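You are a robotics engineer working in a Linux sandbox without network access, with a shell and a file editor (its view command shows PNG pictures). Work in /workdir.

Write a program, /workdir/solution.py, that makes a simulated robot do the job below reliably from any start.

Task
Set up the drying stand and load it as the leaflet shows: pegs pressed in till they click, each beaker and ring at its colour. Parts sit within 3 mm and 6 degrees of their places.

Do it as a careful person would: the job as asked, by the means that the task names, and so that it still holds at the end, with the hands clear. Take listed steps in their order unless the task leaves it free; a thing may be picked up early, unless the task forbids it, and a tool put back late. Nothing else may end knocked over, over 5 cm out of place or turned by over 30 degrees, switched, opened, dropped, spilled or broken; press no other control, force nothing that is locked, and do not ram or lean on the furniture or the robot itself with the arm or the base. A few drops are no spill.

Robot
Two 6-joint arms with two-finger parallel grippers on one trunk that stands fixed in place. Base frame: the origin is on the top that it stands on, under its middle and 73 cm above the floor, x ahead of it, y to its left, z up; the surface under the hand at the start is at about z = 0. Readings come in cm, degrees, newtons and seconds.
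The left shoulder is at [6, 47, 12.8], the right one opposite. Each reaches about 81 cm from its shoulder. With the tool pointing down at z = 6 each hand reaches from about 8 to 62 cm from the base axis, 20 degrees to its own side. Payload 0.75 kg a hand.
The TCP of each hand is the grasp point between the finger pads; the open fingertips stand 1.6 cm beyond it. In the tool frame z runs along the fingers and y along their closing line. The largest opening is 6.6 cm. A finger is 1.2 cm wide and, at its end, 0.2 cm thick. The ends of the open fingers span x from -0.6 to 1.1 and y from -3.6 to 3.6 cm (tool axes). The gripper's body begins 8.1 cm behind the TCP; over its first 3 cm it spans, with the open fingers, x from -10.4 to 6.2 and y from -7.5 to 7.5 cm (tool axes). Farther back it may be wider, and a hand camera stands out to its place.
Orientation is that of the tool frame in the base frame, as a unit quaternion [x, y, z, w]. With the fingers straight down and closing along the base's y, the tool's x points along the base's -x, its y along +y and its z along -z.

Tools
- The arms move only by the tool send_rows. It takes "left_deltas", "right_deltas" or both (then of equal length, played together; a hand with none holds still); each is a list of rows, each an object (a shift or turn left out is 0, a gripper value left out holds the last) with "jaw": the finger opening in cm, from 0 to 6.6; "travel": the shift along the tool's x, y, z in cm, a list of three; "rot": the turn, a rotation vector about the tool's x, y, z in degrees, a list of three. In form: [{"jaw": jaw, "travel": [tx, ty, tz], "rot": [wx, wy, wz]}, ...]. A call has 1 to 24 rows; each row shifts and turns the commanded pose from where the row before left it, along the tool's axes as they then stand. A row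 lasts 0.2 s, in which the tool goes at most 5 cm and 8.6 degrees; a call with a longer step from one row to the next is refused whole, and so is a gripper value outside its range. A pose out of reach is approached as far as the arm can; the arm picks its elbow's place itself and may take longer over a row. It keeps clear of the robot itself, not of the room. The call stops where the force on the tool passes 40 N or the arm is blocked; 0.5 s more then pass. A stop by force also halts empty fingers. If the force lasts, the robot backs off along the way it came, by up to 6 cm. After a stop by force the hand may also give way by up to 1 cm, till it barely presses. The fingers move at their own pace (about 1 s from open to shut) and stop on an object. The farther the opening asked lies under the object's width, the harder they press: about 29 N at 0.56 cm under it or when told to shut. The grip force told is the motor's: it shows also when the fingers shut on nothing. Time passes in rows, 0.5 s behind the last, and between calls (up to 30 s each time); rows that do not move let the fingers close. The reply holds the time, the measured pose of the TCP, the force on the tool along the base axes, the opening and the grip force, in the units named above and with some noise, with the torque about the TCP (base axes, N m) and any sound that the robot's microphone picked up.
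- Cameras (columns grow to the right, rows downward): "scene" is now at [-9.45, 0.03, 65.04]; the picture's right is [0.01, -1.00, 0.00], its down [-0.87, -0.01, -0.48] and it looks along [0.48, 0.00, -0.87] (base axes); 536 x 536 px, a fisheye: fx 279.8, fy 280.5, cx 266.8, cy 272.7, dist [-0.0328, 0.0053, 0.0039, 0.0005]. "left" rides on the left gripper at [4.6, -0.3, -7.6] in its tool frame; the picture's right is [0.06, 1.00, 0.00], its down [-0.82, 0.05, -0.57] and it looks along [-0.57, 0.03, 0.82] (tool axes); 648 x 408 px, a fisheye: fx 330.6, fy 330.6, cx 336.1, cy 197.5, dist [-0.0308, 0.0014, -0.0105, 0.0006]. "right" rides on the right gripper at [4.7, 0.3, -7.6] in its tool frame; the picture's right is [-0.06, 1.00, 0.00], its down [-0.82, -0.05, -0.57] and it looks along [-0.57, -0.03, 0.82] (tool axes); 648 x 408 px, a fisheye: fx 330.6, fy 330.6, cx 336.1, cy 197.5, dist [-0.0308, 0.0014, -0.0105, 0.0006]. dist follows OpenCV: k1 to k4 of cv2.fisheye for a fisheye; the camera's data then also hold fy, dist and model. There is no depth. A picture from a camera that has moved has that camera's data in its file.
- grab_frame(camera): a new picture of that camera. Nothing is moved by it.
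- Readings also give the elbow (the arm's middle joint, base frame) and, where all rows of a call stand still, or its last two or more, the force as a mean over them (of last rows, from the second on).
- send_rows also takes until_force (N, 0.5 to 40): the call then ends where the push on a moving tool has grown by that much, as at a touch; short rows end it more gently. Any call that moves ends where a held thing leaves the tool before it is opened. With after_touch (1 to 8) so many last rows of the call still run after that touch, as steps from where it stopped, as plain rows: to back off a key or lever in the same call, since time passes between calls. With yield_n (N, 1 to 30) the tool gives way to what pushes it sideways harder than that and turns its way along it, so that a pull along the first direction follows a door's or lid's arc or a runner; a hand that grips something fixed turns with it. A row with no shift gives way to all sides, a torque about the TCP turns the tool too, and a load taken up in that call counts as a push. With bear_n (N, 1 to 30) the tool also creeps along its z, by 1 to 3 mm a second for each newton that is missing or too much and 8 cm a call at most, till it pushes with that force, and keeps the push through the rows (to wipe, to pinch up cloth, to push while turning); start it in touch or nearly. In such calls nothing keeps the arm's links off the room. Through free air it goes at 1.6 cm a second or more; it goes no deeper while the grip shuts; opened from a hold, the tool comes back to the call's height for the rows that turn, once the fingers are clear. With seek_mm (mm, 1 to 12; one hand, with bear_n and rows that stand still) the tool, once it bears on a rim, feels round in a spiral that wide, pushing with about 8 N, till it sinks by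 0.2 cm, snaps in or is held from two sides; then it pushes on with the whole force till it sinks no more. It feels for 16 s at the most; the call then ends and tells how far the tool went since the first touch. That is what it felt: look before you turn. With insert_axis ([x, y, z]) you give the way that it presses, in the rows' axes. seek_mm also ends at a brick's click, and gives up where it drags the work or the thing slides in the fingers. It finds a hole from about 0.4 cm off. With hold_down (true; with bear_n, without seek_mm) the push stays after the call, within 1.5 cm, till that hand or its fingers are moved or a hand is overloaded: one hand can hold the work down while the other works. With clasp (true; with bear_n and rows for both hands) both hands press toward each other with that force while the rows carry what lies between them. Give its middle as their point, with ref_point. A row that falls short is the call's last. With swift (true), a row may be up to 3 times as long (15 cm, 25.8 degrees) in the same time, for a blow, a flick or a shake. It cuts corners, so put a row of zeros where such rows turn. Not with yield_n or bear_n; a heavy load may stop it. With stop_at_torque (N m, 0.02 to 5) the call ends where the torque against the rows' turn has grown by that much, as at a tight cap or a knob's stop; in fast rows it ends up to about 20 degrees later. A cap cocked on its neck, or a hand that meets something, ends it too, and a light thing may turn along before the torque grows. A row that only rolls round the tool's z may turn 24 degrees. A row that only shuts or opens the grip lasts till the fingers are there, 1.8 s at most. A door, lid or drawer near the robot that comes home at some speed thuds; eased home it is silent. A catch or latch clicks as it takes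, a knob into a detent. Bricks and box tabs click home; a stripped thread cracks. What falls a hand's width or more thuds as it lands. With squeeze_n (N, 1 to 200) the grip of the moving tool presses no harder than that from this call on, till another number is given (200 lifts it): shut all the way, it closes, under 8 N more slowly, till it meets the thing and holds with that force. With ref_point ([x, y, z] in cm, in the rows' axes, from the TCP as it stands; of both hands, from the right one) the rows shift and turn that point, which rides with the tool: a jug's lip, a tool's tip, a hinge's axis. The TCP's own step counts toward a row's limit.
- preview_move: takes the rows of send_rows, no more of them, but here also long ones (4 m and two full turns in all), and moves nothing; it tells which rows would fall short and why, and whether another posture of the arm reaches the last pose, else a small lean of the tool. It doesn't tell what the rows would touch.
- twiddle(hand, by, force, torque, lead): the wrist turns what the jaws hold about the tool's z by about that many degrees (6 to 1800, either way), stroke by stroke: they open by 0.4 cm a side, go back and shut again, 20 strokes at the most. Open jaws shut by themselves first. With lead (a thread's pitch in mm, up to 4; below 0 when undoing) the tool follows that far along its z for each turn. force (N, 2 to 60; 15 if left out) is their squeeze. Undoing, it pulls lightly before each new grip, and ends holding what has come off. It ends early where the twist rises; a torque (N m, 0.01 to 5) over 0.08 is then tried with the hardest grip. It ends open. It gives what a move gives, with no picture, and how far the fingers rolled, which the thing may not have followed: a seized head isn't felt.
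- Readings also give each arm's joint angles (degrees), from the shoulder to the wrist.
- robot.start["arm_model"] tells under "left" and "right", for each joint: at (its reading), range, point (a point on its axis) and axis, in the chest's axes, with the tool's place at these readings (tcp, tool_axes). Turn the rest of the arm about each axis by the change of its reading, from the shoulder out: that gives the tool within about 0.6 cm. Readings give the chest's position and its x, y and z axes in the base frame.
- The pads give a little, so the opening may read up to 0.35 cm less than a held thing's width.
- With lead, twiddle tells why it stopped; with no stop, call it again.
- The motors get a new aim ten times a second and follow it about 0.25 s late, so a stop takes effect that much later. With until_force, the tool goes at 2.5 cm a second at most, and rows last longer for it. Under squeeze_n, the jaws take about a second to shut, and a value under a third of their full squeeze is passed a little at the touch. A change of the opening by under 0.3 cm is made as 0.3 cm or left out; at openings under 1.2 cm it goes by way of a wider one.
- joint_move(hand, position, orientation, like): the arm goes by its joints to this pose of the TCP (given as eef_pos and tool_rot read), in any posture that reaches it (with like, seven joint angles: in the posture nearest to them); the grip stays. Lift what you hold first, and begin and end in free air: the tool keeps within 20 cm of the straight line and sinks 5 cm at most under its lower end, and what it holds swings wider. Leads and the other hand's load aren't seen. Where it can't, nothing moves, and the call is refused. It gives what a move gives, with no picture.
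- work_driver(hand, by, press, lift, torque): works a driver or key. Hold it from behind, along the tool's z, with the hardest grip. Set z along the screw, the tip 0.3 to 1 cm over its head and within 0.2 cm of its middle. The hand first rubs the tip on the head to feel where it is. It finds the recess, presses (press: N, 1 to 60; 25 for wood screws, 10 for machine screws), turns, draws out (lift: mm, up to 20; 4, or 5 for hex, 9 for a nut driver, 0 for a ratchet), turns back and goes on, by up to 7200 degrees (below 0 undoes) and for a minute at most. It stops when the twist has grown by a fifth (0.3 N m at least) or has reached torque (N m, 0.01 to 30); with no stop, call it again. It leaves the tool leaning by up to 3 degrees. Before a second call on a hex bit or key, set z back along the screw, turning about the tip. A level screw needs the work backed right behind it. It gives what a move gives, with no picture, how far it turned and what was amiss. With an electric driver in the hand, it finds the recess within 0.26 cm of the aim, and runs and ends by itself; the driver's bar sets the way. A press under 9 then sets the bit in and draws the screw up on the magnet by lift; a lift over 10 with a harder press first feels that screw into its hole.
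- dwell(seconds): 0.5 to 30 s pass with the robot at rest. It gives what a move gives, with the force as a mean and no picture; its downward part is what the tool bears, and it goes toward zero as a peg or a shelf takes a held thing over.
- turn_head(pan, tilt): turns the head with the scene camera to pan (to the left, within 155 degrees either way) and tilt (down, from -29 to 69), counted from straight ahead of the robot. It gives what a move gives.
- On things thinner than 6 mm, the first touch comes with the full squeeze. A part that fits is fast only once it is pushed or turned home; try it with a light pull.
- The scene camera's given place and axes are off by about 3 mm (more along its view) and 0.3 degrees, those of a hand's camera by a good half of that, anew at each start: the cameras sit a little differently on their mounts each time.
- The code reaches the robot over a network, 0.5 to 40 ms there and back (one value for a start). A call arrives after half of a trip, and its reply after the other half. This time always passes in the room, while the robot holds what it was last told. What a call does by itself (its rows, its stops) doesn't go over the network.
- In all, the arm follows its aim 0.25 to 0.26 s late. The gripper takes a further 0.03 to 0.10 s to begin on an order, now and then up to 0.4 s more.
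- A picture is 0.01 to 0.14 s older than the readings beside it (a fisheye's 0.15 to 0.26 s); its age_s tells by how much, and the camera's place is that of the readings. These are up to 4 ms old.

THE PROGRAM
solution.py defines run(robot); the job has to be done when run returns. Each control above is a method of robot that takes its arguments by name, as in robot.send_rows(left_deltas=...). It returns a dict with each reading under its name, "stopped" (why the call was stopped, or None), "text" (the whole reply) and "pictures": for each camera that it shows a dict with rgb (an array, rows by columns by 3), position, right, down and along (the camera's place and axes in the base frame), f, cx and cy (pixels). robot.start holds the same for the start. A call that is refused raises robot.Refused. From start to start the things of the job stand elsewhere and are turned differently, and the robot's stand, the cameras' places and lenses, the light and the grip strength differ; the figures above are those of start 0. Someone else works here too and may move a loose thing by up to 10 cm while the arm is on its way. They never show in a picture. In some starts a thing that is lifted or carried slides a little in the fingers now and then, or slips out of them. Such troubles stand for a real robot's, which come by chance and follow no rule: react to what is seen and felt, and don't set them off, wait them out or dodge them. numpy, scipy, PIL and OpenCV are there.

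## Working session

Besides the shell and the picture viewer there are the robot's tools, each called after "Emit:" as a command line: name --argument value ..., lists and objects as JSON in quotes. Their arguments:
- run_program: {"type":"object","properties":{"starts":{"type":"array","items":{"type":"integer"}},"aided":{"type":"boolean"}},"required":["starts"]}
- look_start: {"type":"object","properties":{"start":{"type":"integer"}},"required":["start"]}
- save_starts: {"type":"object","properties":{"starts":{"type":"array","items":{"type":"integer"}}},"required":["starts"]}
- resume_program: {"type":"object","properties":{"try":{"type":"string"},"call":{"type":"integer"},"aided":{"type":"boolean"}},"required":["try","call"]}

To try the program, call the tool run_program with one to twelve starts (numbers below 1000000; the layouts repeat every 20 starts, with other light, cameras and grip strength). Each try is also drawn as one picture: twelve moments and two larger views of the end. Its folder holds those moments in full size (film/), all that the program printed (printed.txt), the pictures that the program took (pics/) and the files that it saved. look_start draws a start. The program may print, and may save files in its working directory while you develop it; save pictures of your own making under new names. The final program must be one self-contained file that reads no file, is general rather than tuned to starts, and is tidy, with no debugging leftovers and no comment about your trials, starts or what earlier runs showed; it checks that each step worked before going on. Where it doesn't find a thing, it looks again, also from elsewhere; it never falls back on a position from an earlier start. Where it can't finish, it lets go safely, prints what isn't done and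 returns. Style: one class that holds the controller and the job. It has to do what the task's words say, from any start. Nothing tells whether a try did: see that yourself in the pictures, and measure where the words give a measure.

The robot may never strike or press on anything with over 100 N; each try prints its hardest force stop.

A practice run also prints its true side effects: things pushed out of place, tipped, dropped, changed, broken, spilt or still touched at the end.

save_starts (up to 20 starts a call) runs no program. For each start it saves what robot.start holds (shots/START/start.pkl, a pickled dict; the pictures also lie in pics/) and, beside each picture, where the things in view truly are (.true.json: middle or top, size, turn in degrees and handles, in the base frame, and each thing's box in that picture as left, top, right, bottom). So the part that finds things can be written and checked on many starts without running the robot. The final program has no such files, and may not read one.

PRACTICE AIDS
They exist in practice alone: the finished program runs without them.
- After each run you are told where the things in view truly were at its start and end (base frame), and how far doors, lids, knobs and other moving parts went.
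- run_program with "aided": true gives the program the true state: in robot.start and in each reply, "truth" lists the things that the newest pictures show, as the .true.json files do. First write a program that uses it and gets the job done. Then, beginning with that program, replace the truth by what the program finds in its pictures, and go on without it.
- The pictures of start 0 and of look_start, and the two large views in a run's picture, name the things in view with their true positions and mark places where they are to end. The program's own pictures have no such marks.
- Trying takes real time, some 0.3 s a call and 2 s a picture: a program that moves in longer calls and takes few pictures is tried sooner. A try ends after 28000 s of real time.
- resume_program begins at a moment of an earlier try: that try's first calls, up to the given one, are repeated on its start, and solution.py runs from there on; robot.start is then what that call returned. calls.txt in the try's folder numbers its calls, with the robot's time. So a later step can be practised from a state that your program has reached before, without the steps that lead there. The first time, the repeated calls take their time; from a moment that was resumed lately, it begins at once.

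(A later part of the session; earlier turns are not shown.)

```bash
cd /workdir && wc -l src/*.py && cat src/a_head.py
```

```text
  607 src/a_head.py
  773 src/b_ctl.py
   76 src/z_dev.py
    4 src/zz_run.py
 1460 total
"""Sets up the drying stand and loads it as its leaflet shows.

Lengths are in cm, poses are 4 x 4 matrices, angles in radians unless named as degrees.
The scene camera finds things roughly. Each arm is then calibrated on pictures of the empty
stand, and its hand camera measures every part before the grasp, in the fingers and in its place.
"""
from types import SimpleNamespace

import cv2
import numpy as np
from scipy.spatial.transform import Rotation

DEBUG_LOOK = False  # dbg
HANDS = ('left', 'right')
UP = np.array([0.0, 0.0, 1.0])

# The stand, in its own frame: x runs toward the brush cup, y to the left of that.
SLAB_TOP = 2.0
COLUMNS = {'pink': -10.2, 'yellow': -2.6, 'blue': 5.0}
LONG_ROW, SHORT_ROW = 3.2, -3.8
CUP, CUP_HEIGHT = (11.3, 0.0), 3.4
PEG_LIFT = 0.15  # of a clicked peg's collar over the slab

# The leaflet's steps in their order: the kind of part and its places, by colour.
STEPS = [(kind, {colour: (x, row) for colour, x in COLUMNS.items()})
         for kind, row in (('long peg', LONG_ROW), ('short peg', SHORT_ROW), ('beaker', LONG_ROW), ('ring', SHORT_ROW))]
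STEPS.append(('brush', {'green': CUP}))

# The peg tray's sockets, in its own frame: three long pegs, three short pegs and the brush.
SOCKETS = [(x, y, 2.1) for y in (6.0, 0.0) for x in (-6.5, 0.0, 6.5)] + [(0.0, -7.0, 0.7)]

# The parts are solids of revolution: (radius, height over the seat) along the outline.
PIN = [(0.3, -1.3), (0.41, -1.19), (0.41, 0.0)]
PROFILES = {
    'long peg': PIN + [(1.9, 0.0), (1.9, 0.12), (0.6, 1.75), (0.6, 6.27), (0.45, 6.58)],
    'short peg': PIN + [(1.45, 0.0), (1.45, 0.12), (0.6, 1.25), (0.6, 3.9), (0.45, 4.2)],
    'beaker': [(2.61, 0.0), (2.16, 7.68), (2.05, 7.8)],
    'ring': [(2.19, 0.0), (2.19, 1.6)],
    'brush': [(0.48, 0.0), (0.6, 0.12), (0.6, 7.2), (0.3, 7.85), (1.05, 8.3), (1.05, 12.2)],
}
RING_BORE = 1.81

# Typical colours (RGB). Only ratios are used, so the light's strength doesn't matter.
COLOURS = {
    'table': (176, 176, 155), 'stone': (120, 138, 154), 'hole': (35, 40, 45), 'tray': (157, 175, 187),
    'white': (182, 200, 210), 'teal': (52, 115, 122), 'green': (55, 146, 88), 'pink': (180, 120, 150),
    'yellow': (170, 165, 52), 'blue': (43, 88, 170), 'plain': None,
}
SHADED_WHITE = (120, 124, 122)
TONES = list(COLOURS)
LOG_COLOURS = np.log([rgb or (1, 1, 1) for rgb in COLOURS.values()])
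PLAIN = TONES.index('plain')

# A finger by cross-sections: (z, least x, greatest x, inner face, outer face); y counts from the pad.
FINGER = np.array([(1.55, -0.25, 0.85, 0.0, 0.2), (0.0, -0.55, 1.15, 0.0, 1.0), (-3.5, -1.4, 2.45, 0.3, 2.5),
                   (-5.5, -1.9, 3.2, 0.5, 2.8), (-7.5, -1.9, 3.2, 0.5, 2.8)])

PAD = np.array([0.3, 0.0, 0.0])  # the middle of the pads, in the tool frame
CAMERA = np.array([4.6, 0.0, -7.6])
FULL_OPENING = 6.6
RETREAT = np.array([1.5, 0.0, -6.0])  # from a grasp to where the hand camera sees the whole part

# How each kind is handled. height: of the grasp over the seat. depth: of that point along the fingers.
# width: there. opening: to come and go with. squeeze: N. tilts: of the fingers against the part's axis,
# in degrees, the liked one first. entry: how high over its place the part meets the peg, hole or cup.
# guided: the height from which the hole or cup leads it. slack: how far beside its place it may be seen
# to sit (the cup itself keeps the brush near enough).
PEG_GRASP = dict(depth=0.2, width=1.2, opening=3.6, squeeze=200, entry=1.3, guided=0.6, slack=0.3,
                 tilts=(0, 10, 20, 30, 40, 50))
GRASPS = {
    'long peg': dict(PEG_GRASP, height=3.7),
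    'short peg': dict(PEG_GRASP, height=2.8),
    'beaker': dict(height=6.5, depth=0.8, width=4.5, opening=6.2, squeeze=12, entry=6.5, slack=0.15,
                   tilts=(10, 0, 20, 30, 40, 50)),
    'ring': dict(height=1.3, depth=0.9, width=4.5, opening=5.8, squeeze=8, entry=4.1, slack=0.15,
                 tilts=(10, 0, 20, 30, 40)),
    'brush': dict(height=5.3, depth=0.3, width=1.2, opening=3.6, squeeze=200, entry=3.4, guided=2.4, slack=0.7,
                  tilts=(40, 45, 35, 50, 30)),
}
ON_ITS_SIDE = dict(depth=1.0, room=0.2, tilts=(60, 70, 50, 80, 90, 100, -60, -70, -50, -80, -90))

# Where the brush feels for the cup's mouth: away from the hand camera, and to the left of that.
MOUTH_OFFSETS = [(0, 0), (0.25, 0), (-0.25, 0), (0, 0.25), (0, -0.25)]

# Views for calibrating: place along the stand, distance, swing about the upright and tilt (degrees).
CALIBRATION_VIEWS = [(0, 26, 0, 10), (-3, 22, 45, 0), (-2, 21, 90, 20), (-6, 19, 30, 30), (2, 24, 0, 40),
                     (3, 20, -45, 20), (-3, 22, -90, 0), (-5, 18, -30, 0)]

# Doubt about a pose before it is fitted to a picture: shifts and turns in the thing's own axes.
ON_LEVEL = (1.0, 1.0, 0.03, 0.002, 0.002, 0.1)
STANDING = (1.0, 1.0, 0.25, 0.03, 0.03, 0.001)
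LYING = (1.0, 0.25, 1.0, 0.1, 0.25, 0.001)
NEAR_LEVEL = (0.4, 0.4, 0.15, 0.006, 0.006, 0.02)
IN_HAND = (0.2, 0.2, 0.15, 0.04, 0.04, 0.001)
NO_FIT = SimpleNamespace(pose=None, share=0.0, count=0, size=0)
WIDE = (16, 12, 8, 5, 3, 2)  # pixels to seek edges within, round by round, from a rough start
NARROW = (4, 3, 2)

# Friction lets each joint rest this far to either side of its command.
PLAY = np.radians([0.2, 0.7, 0.25, 0.2, 0.2, 0.25])

STIFFNESS = np.array([45.0, 265.0, 230.0, 75.0, 40.0, 10.0]) * 100  # of the joints, N cm a radian
FRICTION, CREEP_LIMIT, PRESS_STEP, PRESS_LIMIT = 4.0, 6.5, 3.0, 32.0  # N

# Spread of an arm's errors: joint offsets, joint sag, camera mount (shift, turn), base (shift, turn).
ERROR_SPREAD = np.r_[np.radians([3, 3, 3, 4, 3, 4]), np.radians([0.01, 1, 1, 1, 1, 0.01]) / 50,
                     [0.2] * 3, np.radians([0.2] * 3), 0.9, 0.9, 0.5, np.radians([0.4, 0.4, 0.01])]


# ---------------------------------------------------------------- poses

def pose(shift=(0, 0, 0), turn=(0, 0, 0)):
    """Pose, or a batch of poses, from shifts and rotation vectors."""
    shift, turn = np.broadcast_arrays(np.asarray(shift, float), np.asarray(turn, float))
    T = np.zeros(shift.shape[:-1] + (4, 4))
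    T[..., :3, :3] = Rotation.from_rotvec(turn.reshape(-1, 3).copy()).as_matrix().reshape(shift.shape + (3,))
    T[..., :3, 3], T[..., 3, 3] = shift, 1
    return T


def twist(T):
    """Shift and rotation vector of a pose, or of a batch of poses."""
    turn = Rotation.from_matrix(T[..., :3, :3].reshape(-1, 3, 3)).as_rotvec()
    return np.concatenate([T[..., :3, 3], turn.reshape(T.shape[:-2] + (3,))], -1)


def carry(T, points):
    """Points of a frame, in the frame that its pose T is given in."""
    return points @ np.swapaxes(T[..., :3, :3], -1, -2) + T[..., None, :3, 3]


def unit(v):
    return v / np.maximum(np.linalg.norm(v, axis=-1, keepdims=True), 1e-9)


def pose_grid(centre, radius, step, yaws=(0.0,)):
    """Upright poses round a point, at each of the headings."""
    offsets = np.arange(-(radius // step), radius // step + 1) * step
    x, y, yaw = (a.ravel() for a in np.meshgrid(offsets, offsets, yaws))
    inside = np.hypot(x, y) <= radius
    return pose(np.c_[x, y, 0 * x][inside] + centre, np.outer(yaw[inside], UP))


def leaning(degrees):
    """Poses of a tool that points down and leans toward +x, its camera trailing."""
    return pose(turn=np.multiply.outer(np.pi - np.radians(degrees), (0, 1, 0)))


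def heading(T):
    return np.arctan2(T[1, 0], T[0, 0])


def raised(T, height):
    return pose(height * UP) @ T


def lean(T):
    """Angle of a pose's z axis from the upright, in degrees."""
    return np.degrees(np.arccos(np.clip(T[2, 2], -1, 1)))


def lies(T):
    return lean(T) > 45


def apart(A, B):
    return np.linalg.norm(A[:3, 3] - B[:3, 3])


def nearer_hand(point):
    return 'left' if point[1] > 0 else 'right'


# ---------------------------------------------------------------- the arm's chain

def chain(arm, q):
    """Tool pose, joint points and joint axes of the nominal arm, for one set of angles or many."""
    joints = pose(turn=(q - arm.rest)[..., None] * arm.axes)
    joints[..., :3, 3] = arm.points - (joints[..., :3, :3] @ arm.points[..., None])[..., 0]
    for i in range(1, 6):
        joints[..., i, :, :] = joints[..., i - 1, :, :] @ joints[..., i, :, :]
    points = (joints[..., :3, :3] @ arm.points[..., None])[..., 0] + joints[..., :3, 3]
    return joints[..., 5, :, :] @ arm.rest_tool, points, (joints[..., :3, :3] @ arm.axes[..., None])[..., 0]


def true_chain(arm, q, errors=None):
    """As chain, but for the arm as it truly stands at the readings q."""
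    errors = arm.errors if errors is None else errors
    tool, points, axes = chain(arm, q)
    load = (tool[..., :3, 3] - 10 * tool[..., :3, 2])[..., None, :]
    levers = (np.cross(load - points, -UP) * axes).sum(-1)
    tool, points, axes = chain(arm, q + errors[..., :6] + errors[..., 6:12] * levers)
    base = pose(arm.points[0] + errors[..., 18:21], errors[..., 21:24]) @ pose(-arm.points[0])
    return base @ tool, carry(base, points), axes @ np.swapaxes(base[..., :3, :3], -1, -2)


def jacobian(point, points, axes):
    """Shift of a point that rides with the tool, and the tool's turn, per joint."""
    return np.swapaxes(np.concatenate([np.cross(axes, point[..., None, :] - points), axes], -1), -1, -2)


def solve_joints(arm, goals, model=true_chain, seed=None):
    """Joint readings that bring the tool to the goal poses, and whether each is reached."""
    if seed is None:
        away = goals[..., :3, 3] - 20 * goals[..., :3, 2] - arm.points[0]
        q = np.broadcast_to(np.radians([0, 20, 80, 0, 80, 0]), goals.shape[:-2] + (6,)).copy()
        q[..., 0] = np.arctan2(away[..., 1], away[..., 0]) * arm.axes[0, 2]
        roll = np.swapaxes(chain(arm, q)[0], -1, -2)[..., :3, :3] @ goals[..., :3, :3]
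        q[..., 5] = np.arctan2(roll[..., 1, 0] - roll[..., 0, 1], roll[..., 0, 0] + roll[..., 1, 1]) * arm.roll_sense
    else:
        q = np.broadcast_to(seed, goals.shape[:-2] + (6,)).copy()
    for _ in range(15):
        tool, points, axes = model(arm, q)
        miss = twist(goals @ np.linalg.inv(tool))
        miss[..., :3] = goals[..., :3, 3] - tool[..., :3, 3]
        reached = np.abs(miss * [1, 1, 1, 20, 20, 20]).max(-1) < 0.003
        if reached.all():
            break
        step = np.linalg.solve(jacobian(tool[..., :3, 3], points, axes), miss[..., None])[..., 0]
        q += step / np.maximum(1, np.abs(step).max(-1, keepdims=True) / 0.35)
        q[..., 2], q[..., 4] = np.maximum(q[..., 2], np.radians(16)), np.maximum(q[..., 4], np.radians(3))
    return q, reached


def strain(arm, q, reached, give=0):
    """A cost for postures near the arm's limits, endless beyond them; elbow and wrist may stretch by give degrees more."""
    lowest = np.maximum(arm.limits[:, 0], np.radians([-180, -180, 22 - give, -120, 12 - give, -180]))
    room = np.degrees(np.minimum(q - lowest, arm.limits[:, 1] - q)).min(-1)
    return np.where(reached & (room > 3), np.maximum(1 - room / 20, 0) ** 2 * 4, np.inf)


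# ---------------------------------------------------------------- models of the things

def circle(radius, z, x=0.0, y=0.0, count=36):
    a = np.arange(count) * 2 * np.pi / count
    return np.c_[x + radius * np.cos(a), y + radius * np.sin(a), np.full(count, z)]


def box(xs, ys, zs):
    return np.array([(x, y, z) for x in xs for y in ys for z in zs], float)


def tube(x, y, z, height):
    """The outside of a cup that the brush stands in."""
    return np.vstack([circle(1.05, z, x, y), circle(1.05, z + height, x, y)])


def probes(tone, points, sign=1, normals=0.0):
    """Rows of point, normal, tone and sign: where a tone is to be seen (1) or not to be seen (-1)."""
    return np.c_[points, points * 0 + normals, np.tile([TONES.index(tone), sign], (len(points), 1))]


def lattice(xs, ys, z):
    return box(xs, ys, [z])


def border(x, y, z):
    """Points along the sides of a level rectangle of that half length and half width."""
    along = np.linspace(-0.85, 0.85, 7)
    return np.vstack([lattice(along * x, [-y, y], z), lattice([-x, x], along * y, z)])


def make_thing(name, pieces, probe_sets, decks=(), **more):
    """pieces: convex bodies (tone, points), lowest first. decks: level boxes that parts can rest on."""
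    return SimpleNamespace(name=name, pieces=[(TONES.index(tone), points) for tone, points in pieces], pose=None,
                           probes=np.vstack(probe_sets), decks=decks, done=False,
                           **{'kind': name, 'flatten': 0, **more})


def make_stand():
    slab = box((-14.5, 14.5), (-7, 7), (0, SLAB_TOP))
    pieces = [('plain', slab), ('stone', slab[slab[:, 2] > 0])]
    probe_sets, along = [], np.linspace(SHORT_ROW + 1.2, LONG_ROW - 1.2, 5)
    for colour, x in COLUMNS.items():
        pieces.append((colour, box((x - 0.6, x + 0.6), (SHORT_ROW + 0.48, LONG_ROW - 0.46), [SLAB_TOP])))
        pieces += [('hole', circle(0.485, SLAB_TOP, x, y)) for y in (LONG_ROW, SHORT_ROW)]
        probe_sets += [probes(colour, lattice([x], along, SLAB_TOP)),
                       probes(colour, lattice([x - 1.8, x + 1.8], along[::2], SLAB_TOP), -1)]
    pieces.append(('plain', tube(*CUP, SLAB_TOP, CUP_HEIGHT)))
    return make_thing('stand', pieces, probe_sets, [slab])


def tray_decks(x, y):
    """The floor and the four rims of a tray of that half length and half width."""
    rims = [box((-x, x), (side * y, side * (y - 0.4)), (0, 1.5)) for side in (-1, 1)]
    rims += [box((side * x, side * (x - 0.4)), (-y, y), (0, 1.5)) for side in (-1, 1)]
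    return [box((-x, x), (-y, y), (0, 0.7)), *rims]


def make_peg_tray():
    block = box((-9.2, 9.2), (-2.7, 8.7), (0, 2.1))
    probe_sets = [probes('teal', border(9.7, 9.7, 1)), probes('teal', border(11.5, 11.5, 1), -1),
                  probes('teal', box((-6.5, 0, 6.5), (0, 6), (2.6, 3.6)), -1),
                  probes('green', box([0], [-7], (5, 6, 7, 8)))]
    pieces = [('teal', box((-10.5, 10.5), (-10.5, 10.5), (0, 1.4))), ('teal', block), ('plain', tube(*SOCKETS[-1], 2.8))]
    return make_thing('peg tray', pieces, probe_sets, [*tray_decks(10.5, 10.5), block])


def make_beaker_tray():
    probe_sets = [probes('table', border(12.7, 10.7, 0)), probes('table', border(10.5, 8.5, 1), -1)]
    return make_thing('beaker tray', [('tray', box((-11.5, 11.5), (-9.5, 9.5), (0, 1.5)))], probe_sets,
                      tray_decks(11.5, 9.5))


def grasp_for(kind, fallen):
    """How a part is taken as it stands or lies; room is the clearance that the hand is to keep."""
    grasp = {'room': 0.45, **GRASPS[kind]}
    if fallen:
        grasp.update(ON_ITS_SIDE, opening=min(grasp['opening'], grasp['width'] + 1.5))
    return SimpleNamespace(**grasp)


def make_part(kind, tone):
    profile = np.array(PROFILES[kind])
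    pieces, probe_sets = [], []
    for (r0, z0), (r1, z1) in zip(profile, profile[1:]):
        if z1 == z0:
            continue
        plain = z1 <= 0 or (kind == 'brush' and z1 > 8)
< truncated lines 326-333 >
...6), -1), probes(tone, circle(radius + 0.8, 0.8, count=12), -1)]
    else:
        for r, z, side in ((radius, top, 1), (profile[:, 0].max(), 0, -1)):
            outward = unit(circle(1, side, count=12))
            probe_sets.append(probes(tone, circle(r, z, count=12) + 0.7 * outward, -1, outward))
    name = kind if tone in ('white', 'green') else f'{tone} {kind}'
    return make_thing(name, pieces, probe_sets, kind=kind, profile=profile, grasp=grasp_for(kind, False),
                      flatten={'white': 0, 'green': -0.8}.get(tone, 0.7), place=None, clicked=False)


def finger_sections(opening, heights):
    """Corners of the two fingers' cross-sections at the given z: finger, section, corner, coordinate."""
    x0, x1, inner, outer = (np.interp(heights, FINGER[::-1, 0], column) for column in FINGER[::-1, 1:].T)
    corners = [(x0, inner), (x1, inner), (x1 - 0.3 * (outer - inner), outer), (x0, outer)]
    return np.array([np.stack([np.c_[x, side * (opening / 2 + y), heights] for x, y in corners], 1) for side in (-1, 1)])


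def gripper_points(opening):
    """Points all over the hand, in the tool frame, for telling how clear it stays of things."""
    corners = finger_sections(opening, np.linspace(1.55, -7.5, 16))
    sides = (corners + np.roll(corners, 1, 2)) / 2
    rail = box(np.linspace(-1.3, 2.7, 4), np.linspace(-7.5, 7.5, 13), (-7.6, -10))
    camera = box((3.6, 4.8, 6.2), (-1.1, 0, 1.1), (-7.3, -9.4))
    bracket = box(np.linspace(-11, -2.5, 7), np.linspace(-2.4, 2.4, 4), (-9.2, -13.7))
    wrist = [circle(4.2, z, count=14) for z in (-11.5, -14, -17, -21)]
    return np.vstack([corners.reshape(-1, 3), sides.reshape(-1, 3), rail, camera, bracket, *wrist])


def body_points(part):
    """Points all over a part, in its own frame."""
    heights = np.arange(part.profile[0, 1], part.profile[-1, 1], 1.0)
    between = np.c_[np.interp(heights, part.profile[:, 1], part.profile[:, 0]), heights]
    return np.vstack([circle(r, z, count=12) for r, z in np.vstack([part.profile, between])])


def lying(part):
    """A part's pose on its side, on its widest rim and its head, with its middle over the origin."""
    radii, heights = part.profile.T
    widest = np.argmax(radii)
    beyond = heights > heights[widest] + 0.5
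    droop = np.arctan(((radii[widest] - radii[beyond]) / (heights[beyond] - heights[widest])).min())
    if part.kind == 'brush':
        droop = -np.arctan((radii[widest] - radii[0]) / heights[widest])
    T = pose(turn=(np.pi / 2 + droop, 0, 0)) @ pose(-heights[-1] / 2 * UP)
    return raised(T, -carry(T, body_points(part))[:, 2].min())


def columns(part):
    """Upright cylinders (x, y, radius, top) that cover a part as it stands or lies."""
    rims = carry(part.pose, body_points(part)).reshape(-1, 12, 3)
    rims = rims[:len(part.profile)] if abs(part.pose[2, 2]) > 0.98 else rims
    middles = rims.mean(1)
    return np.c_[middles[:, :2], np.linalg.norm(rims[:, 0] - middles, axis=1), rims[..., 2].max(1)]


def deck_gap(T, deck, points):
    """How far points lie beside a level box of the thing at pose T; below 0 inside."""
    local = carry(np.linalg.inv(T), points)[..., :2]
    return np.maximum(deck[:, :2].min(0) - local, local - deck[:, :2].max(0)).max(-1)


# ---------------------------------------------------------------- pictures

def project(view, points):
    """Pixels of points of the base frame, through the view's fisheye."""
    local = (points - view.pose[:3, 3]) @ view.pose[:3, :3]
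    off_axis = np.hypot(local[..., 0], local[..., 1])
    angle = np.arctan2(off_axis, local[..., 2])
    bent = angle * np.polyval(np.r_[view.dist[::-1], 1], np.minimum(angle, 1.2) ** 2)
    return view.centre + view.focal * local[..., :2] * (bent / np.maximum(off_axis, 1e-9))[..., None]


def pixel(image, uv, outside=0):
    """Values of an image at pixels."""
    u, v = np.rint(uv[..., 0]).astype(int), np.rint(uv[..., 1]).astype(int)
    inside = (u >= 0) & (v >= 0) & (u < image.shape[1]) & (v < image.shape[0])
    return np.where(inside, image[v * inside, u * inside], outside)


def outline(view, points):
    """Points along the outline of a convex body, about five pixels apart, with pixels and outward normals."""
    rays = unit(points - view.pose[:3, 3])
    middle = unit(rays.mean(0))
    across = unit(np.cross(view.pose[:3, 1], middle))
    flat = rays @ np.c_[across, np.cross(middle, across)] / np.maximum(rays @ middle, 1e-3)[:, None]
    corners = cv2.convexHull((flat * 1000).astype(np.float32), returnPoints=False)[:, 0]
    corners = np.r_[corners, corners[0]]
    way = np.r_[0, np.cumsum(np.linalg.norm(np.diff(rays[corners], axis=0), axis=1))] * view.focal[0]
    count = max(12, int(way[-1] / 5))
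    at = (np.arange(count)[:, None] + [0.5, 0.4, 0.6]) * way[-1] / count
    spots = np.stack([np.interp(at, way, column) for column in points[corners].T], -1)
    uv = project(view, spots)
    tangent = unit(uv[:, 2] - uv[:, 1])
    return spots[:, 0], uv[:, 0], np.c_[tangent[:, 1], -tangent[:, 0]]


def fill(image, uv, value):
    cv2.fillPoly(image, [np.rint(uv * 8).astype(np.int32)], value, shift=3)
    return image


def paint(view, thing, T, tones):
    """Paints a thing's tones into an image; returns its outlines as (tone, points, pixels, normals)."""
    behind = tones.copy()
    lines = [(tone, *outline(view, carry(T, points))) for tone, points in thing.pieces]
    for tone, _, uv, _ in lines:
        fill(tones, uv, tone)
    if thing.kind == 'ring':
        rims = [outline(view, carry(T, circle(RING_BORE, z))) for z in thing.profile[:, 1]]
        bore = np.logical_and(*(fill(np.zeros_like(tones), uv, 1) for _, uv, _ in rims))
        tones[bore] = behind[bore]
        lines += [(lines[0][0], points, uv, -normals) for points, uv, normals in rims]
    return lines


def find_edges(image, uv, normals, contrast, reach, flatten):
    """Offset along each normal of the best edge of the expected contrast, and its strength (1: as expected).

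    flatten is the share of light and shade that is taken out first; below 0, it undoes the picture's gamma."""
    steps = np.arange(-reach - 2, reach + 2.01, 0.5)
    lines = uv[:, None] + steps[:, None] * normals[:, None]
    profile = sum(cv2.remap(image, (lines + side * normals[:, None, ::-1] * [-1, 1]).astype(np.float32), None,
                            cv2.INTER_LINEAR, borderMode=cv2.BORDER_REPLICATE) for side in (-1, 0, 1)) / 3
    shade = profile.mean(2, keepdims=True) + 8
    profile = profile * (shade.mean(1, keepdims=True) / shade) ** flatten
    level = (profile / (profile.mean(1, keepdims=True) + 8) * contrast[:, None]).sum(2)
    drop = (level[:, :-6] + level[:, 1:-5] + level[:, 2:-4] - level[:, 4:-2] - level[:, 5:-1] - level[:, 6:]) / 3
    steps = steps[3:-3]
    best = np.argmax((drop * np.exp(-0.5 * (steps / (reach + 1)) ** 2))[:, 1:-1], 1) + 1
    before, peak, after = (drop[np.arange(len(best)), best + k] for k in (-1, 0, 1))
    fraction = np.clip(0.5 * (before - after) / np.minimum(before - 2 * peak + after, -1e-6), -1, 1)
    return steps[best] + 0.5 * fraction, peak


def contrast_between(inner, outer):
    """Weights of the colour channels that give 1 across an edge between these log colours; 0 if they are alike."""
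    change = inner - outer
    weights = change - 0.8 * change.mean(1, keepdims=True)
    size = (weights * change).sum(1, keepdims=True)
    return weights / np.where(size > 0.02, size, np.inf)


def match_outline(view, thing, T, backdrop, hidden, reach):
    """The thing's edges that can be seen: points, pixels, normals, and offset and strength of each in the picture."""
    tones = backdrop.copy()
    lines = paint(view, thing, T, tones)
    own = np.concatenate([np.full(len(points), tone) for tone, points, _, _ in lines])
    points, uv, normals = (np.vstack([line[k] for line in lines]) for k in (1, 2, 3))
    inner, outer = (pixel(tones, uv + side * 1.6 * normals, PLAIN) for side in (-1, 1))
    contrast = contrast_between(LOG_COLOURS[inner], LOG_COLOURS[outer])
    keep = (inner == own) & (inner != PLAIN) & (outer != PLAIN) & contrast.any(1) & ~pixel(hidden, uv, True)
    edges = np.zeros((2, len(keep)))
    if keep.any():
        edges[:, keep] = find_edges(view.image, uv[keep], normals[keep], contrast[keep], reach, thing.flatten)
    shaded = keep & (inner == TONES.index('white')) & (edges[1] < 0.3)
    if shaded.any():
        contrast = contrast_between(np.log(SHADED_WHITE), LOG_COLOURS[outer[shaded]])
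        found = find_edges(view.image, uv[shaded], normals[shaded], contrast, reach, 0)
        edges[:, shaded] = np.where(found[1] > np.maximum(edges[1, shaded], 0.3), found, edges[:, shaded])
    return points[keep], uv[keep], normals[keep], *edges[:, keep]


def fit_pose(view, thing, start, spread, backdrop, hidden, reaches):
    """Moves a thing's model onto the picture's edges; spread is the start's doubt in the thing's own axes.

    Gives the pose, the size of the outline in view, the count and share of its points that lie on edges,
    and the information that the picture holds on the pose."""
    T, prior = start, np.diag(1 / np.square(spread))
    fit = NO_FIT
    for reach in reaches:
        points, uv, normals, offsets, strength = match_outline(view, thing, T, backdrop, hidden, reach)
        if len(points) < 8:
            break
        nudges = T @ pose(1e-3 * np.eye(6, 3), 1e-3 * np.eye(6, 3, -3)) @ np.linalg.inv(T)
        J = ((project(view, carry(nudges, points)) - uv) * normals).sum(-1).T / 1e-3
        strayed, step = twist(np.linalg.inv(start) @ T), np.zeros(6)
        for scale in np.geomspace(reach, max(0.6, reach / 5), 5):
            weights = np.clip(strength / 0.3 - 0.3, 0, 1) / (1 + ((offsets - J @ step) / scale) ** 2) / 1.5 ** 2
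            information = J.T @ (J * weights[:, None])
            step = np.linalg.solve(information + prior, J.T @ (weights * offsets) - prior @ strayed)
        T = T @ pose(step[:3], step[3:])
        good = (np.abs(offsets - J @ step) < 1.5) & (strength > 0.15)
        fit = SimpleNamespace(pose=T, share=good.mean(), count=good.sum(), size=len(good), information=information)
    return fit


def merit(fit):
    return fit.share * np.sqrt(fit.count)


def better(fit, *others):
    """The given fit, unless one of the others is clearly better."""
    best = max(others, key=merit)
    return best if merit(best) > 1.15 * merit(fit) else fit


def tone_map(view, tone):
    """How well each pixel's colour matches a tone, from 0 to 1."""
    if tone not in view.maps:
        logs = np.log(cv2.GaussianBlur(view.image, (0, 0), 0.7) + 10)
        hue, wanted = ((c[..., 0] - c[..., 1] + 0.1) + 1j * (c[..., 1] - c[..., 2] + 0.03)
                       for c in (logs, np.log(np.exp(LOG_COLOURS[tone]) + 10)))
        if TONES[tone] == 'white':
            blue = np.clip(view.image[::4, ::4, 2], 0, 255).astype(np.uint8)
            around = cv2.resize(cv2.medianBlur(blue, 11 if view.camera == 'scene' else 41), logs.shape[1::-1])
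            match = (logs[..., 2] - np.log(around + 10.0)) / 0.15, 2.5 - np.abs(hue) / 0.14
        else:
            match = np.abs(hue / wanted) / 0.25 - 1, 2.5 - np.abs(np.angle(hue / wanted)) / 0.22
        view.maps[tone] = np.clip(match[0], 0, 1) * np.clip(match[1], 0, 1)
    return view.maps[tone]


def score_poses(view, rows, poses, hidden):
    """Share of the probes that see their tone where it belongs, less the share that see it elsewhere."""
    points = carry(poses, rows[:, :3])
    uv = project(view, points)
    facing = (unit(points - view.pose[:3, 3]) * (rows[:, 3:6] @ np.swapaxes(poses[:, :3, :3], 1, 2))).sum(-1)
    weights = np.clip(1.5 - np.abs(facing) / 0.3, 0, 1)
    seen = np.zeros(weights.shape)
    for tone in np.unique(rows[:, 6]).astype(int):
        seen[:, rows[:, 6] == tone] = pixel(tone_map(view, tone), uv[:, rows[:, 6] == tone])
    seen = np.where(pixel(hidden, uv, True), 0.25, seen)
    return sum(sign * (seen * weights)[:, rows[:, 7] == sign].sum(1)
               / np.maximum(weights[:, rows[:, 7] == sign].sum(1), 1e-6) for sign in (1, -1))


def best_poses(view, thing, poses, hidden, count=1):
    """The poses at which a thing's colours match the picture best, no two alike."""
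    inside = thing.probes[thing.probes[:, 7] > 0]
    rough = score_poses(view, inside[::max(1, len(inside) // 8)], poses, hidden)
    poses = poses[np.argsort(-rough)[:6000]]
    scores, found = score_poses(view, thing.probes, poses, hidden), []
    while len(found) < count and scores.max() > 0.2:
        best = np.argmax(scores)
        found.append(poses[best])
        scores[np.linalg.norm(poses[:, :3] - poses[best, :3], axis=(1, 2)) < 1.2] = -1
    return found


# ---------------------------------------------------------------- calibration

def make_arm(model, chest):
    """The six turning joints of an arm, from the robot's own description."""
    used = [i for i, axis in enumerate(model['axis']) if any(axis)]
    rest, limits, points, axes = (np.array(model[key], float)[used] for key in ('at', 'range', 'point', 'axis'))
    tool = pose(np.add(model['tcp'], chest), Rotation.from_matrix(np.transpose(model['tool_axes'])).as_rotvec())
    return SimpleNamespace(used=used, rest=np.radians(rest), limits=np.radians(limits), points=points + chest,
                           axes=unit(axes), rest_tool=tool, roll_sense=np.sign(axes[5] @ tool[:3, 2]),
                           errors=np.zeros(len(ERROR_SPREAD)))


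def true_pose(arm, q, read, errors=None):
    """Where something that rides with the tool truly is, if it is read at that pose."""
    return true_chain(arm, q, errors)[0] @ np.linalg.inv(chain(arm, q)[0]) @ read


def true_camera(arm, q, read, errors=None):
    errors = arm.errors if errors is None else errors
    return true_pose(arm, q, read, errors) @ pose(errors[..., 12:15], errors[..., 15:18])


def calibrate(arm, sightings, stand_pose):
    """Finds the errors of an arm that explain where its hand camera saw the stand.

    Gives how badly each sighting still disagrees, in standard deviations."""
    size, jitter = len(ERROR_SPREAD), np.diag(np.square([0.02] * 3 + [0.0006] * 3))
    errors = np.zeros(size)
    for trust in (1e9, 1e9, 100, 30, 16, 16):
        normal, gradient, misfits = np.diag(ERROR_SPREAD ** -2.0), -errors / ERROR_SPREAD ** 2, []
        for seen in sightings:
            cameras = true_camera(arm, seen.q, seen.read, errors + 1e-5 * np.eye(size + 1, size, -1))
            miss = twist(np.linalg.inv(cameras @ seen.stand) @ stand_pose)
            weight = np.linalg.inv(np.linalg.inv(seen.information + np.eye(6)) + jitter)
            misfits.append(np.sqrt(miss[0] @ weight @ miss[0]))
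            weight /= 1 + misfits[-1] ** 2 / trust
            J = (miss[1:] - miss[0]).T / 1e-5
            normal += J.T @ weight @ J
            gradient -= J.T @ weight @ miss[0]
        errors = errors + np.linalg.solve(normal, gradient)
    arm.errors = errors
    return np.array(misfits)
```

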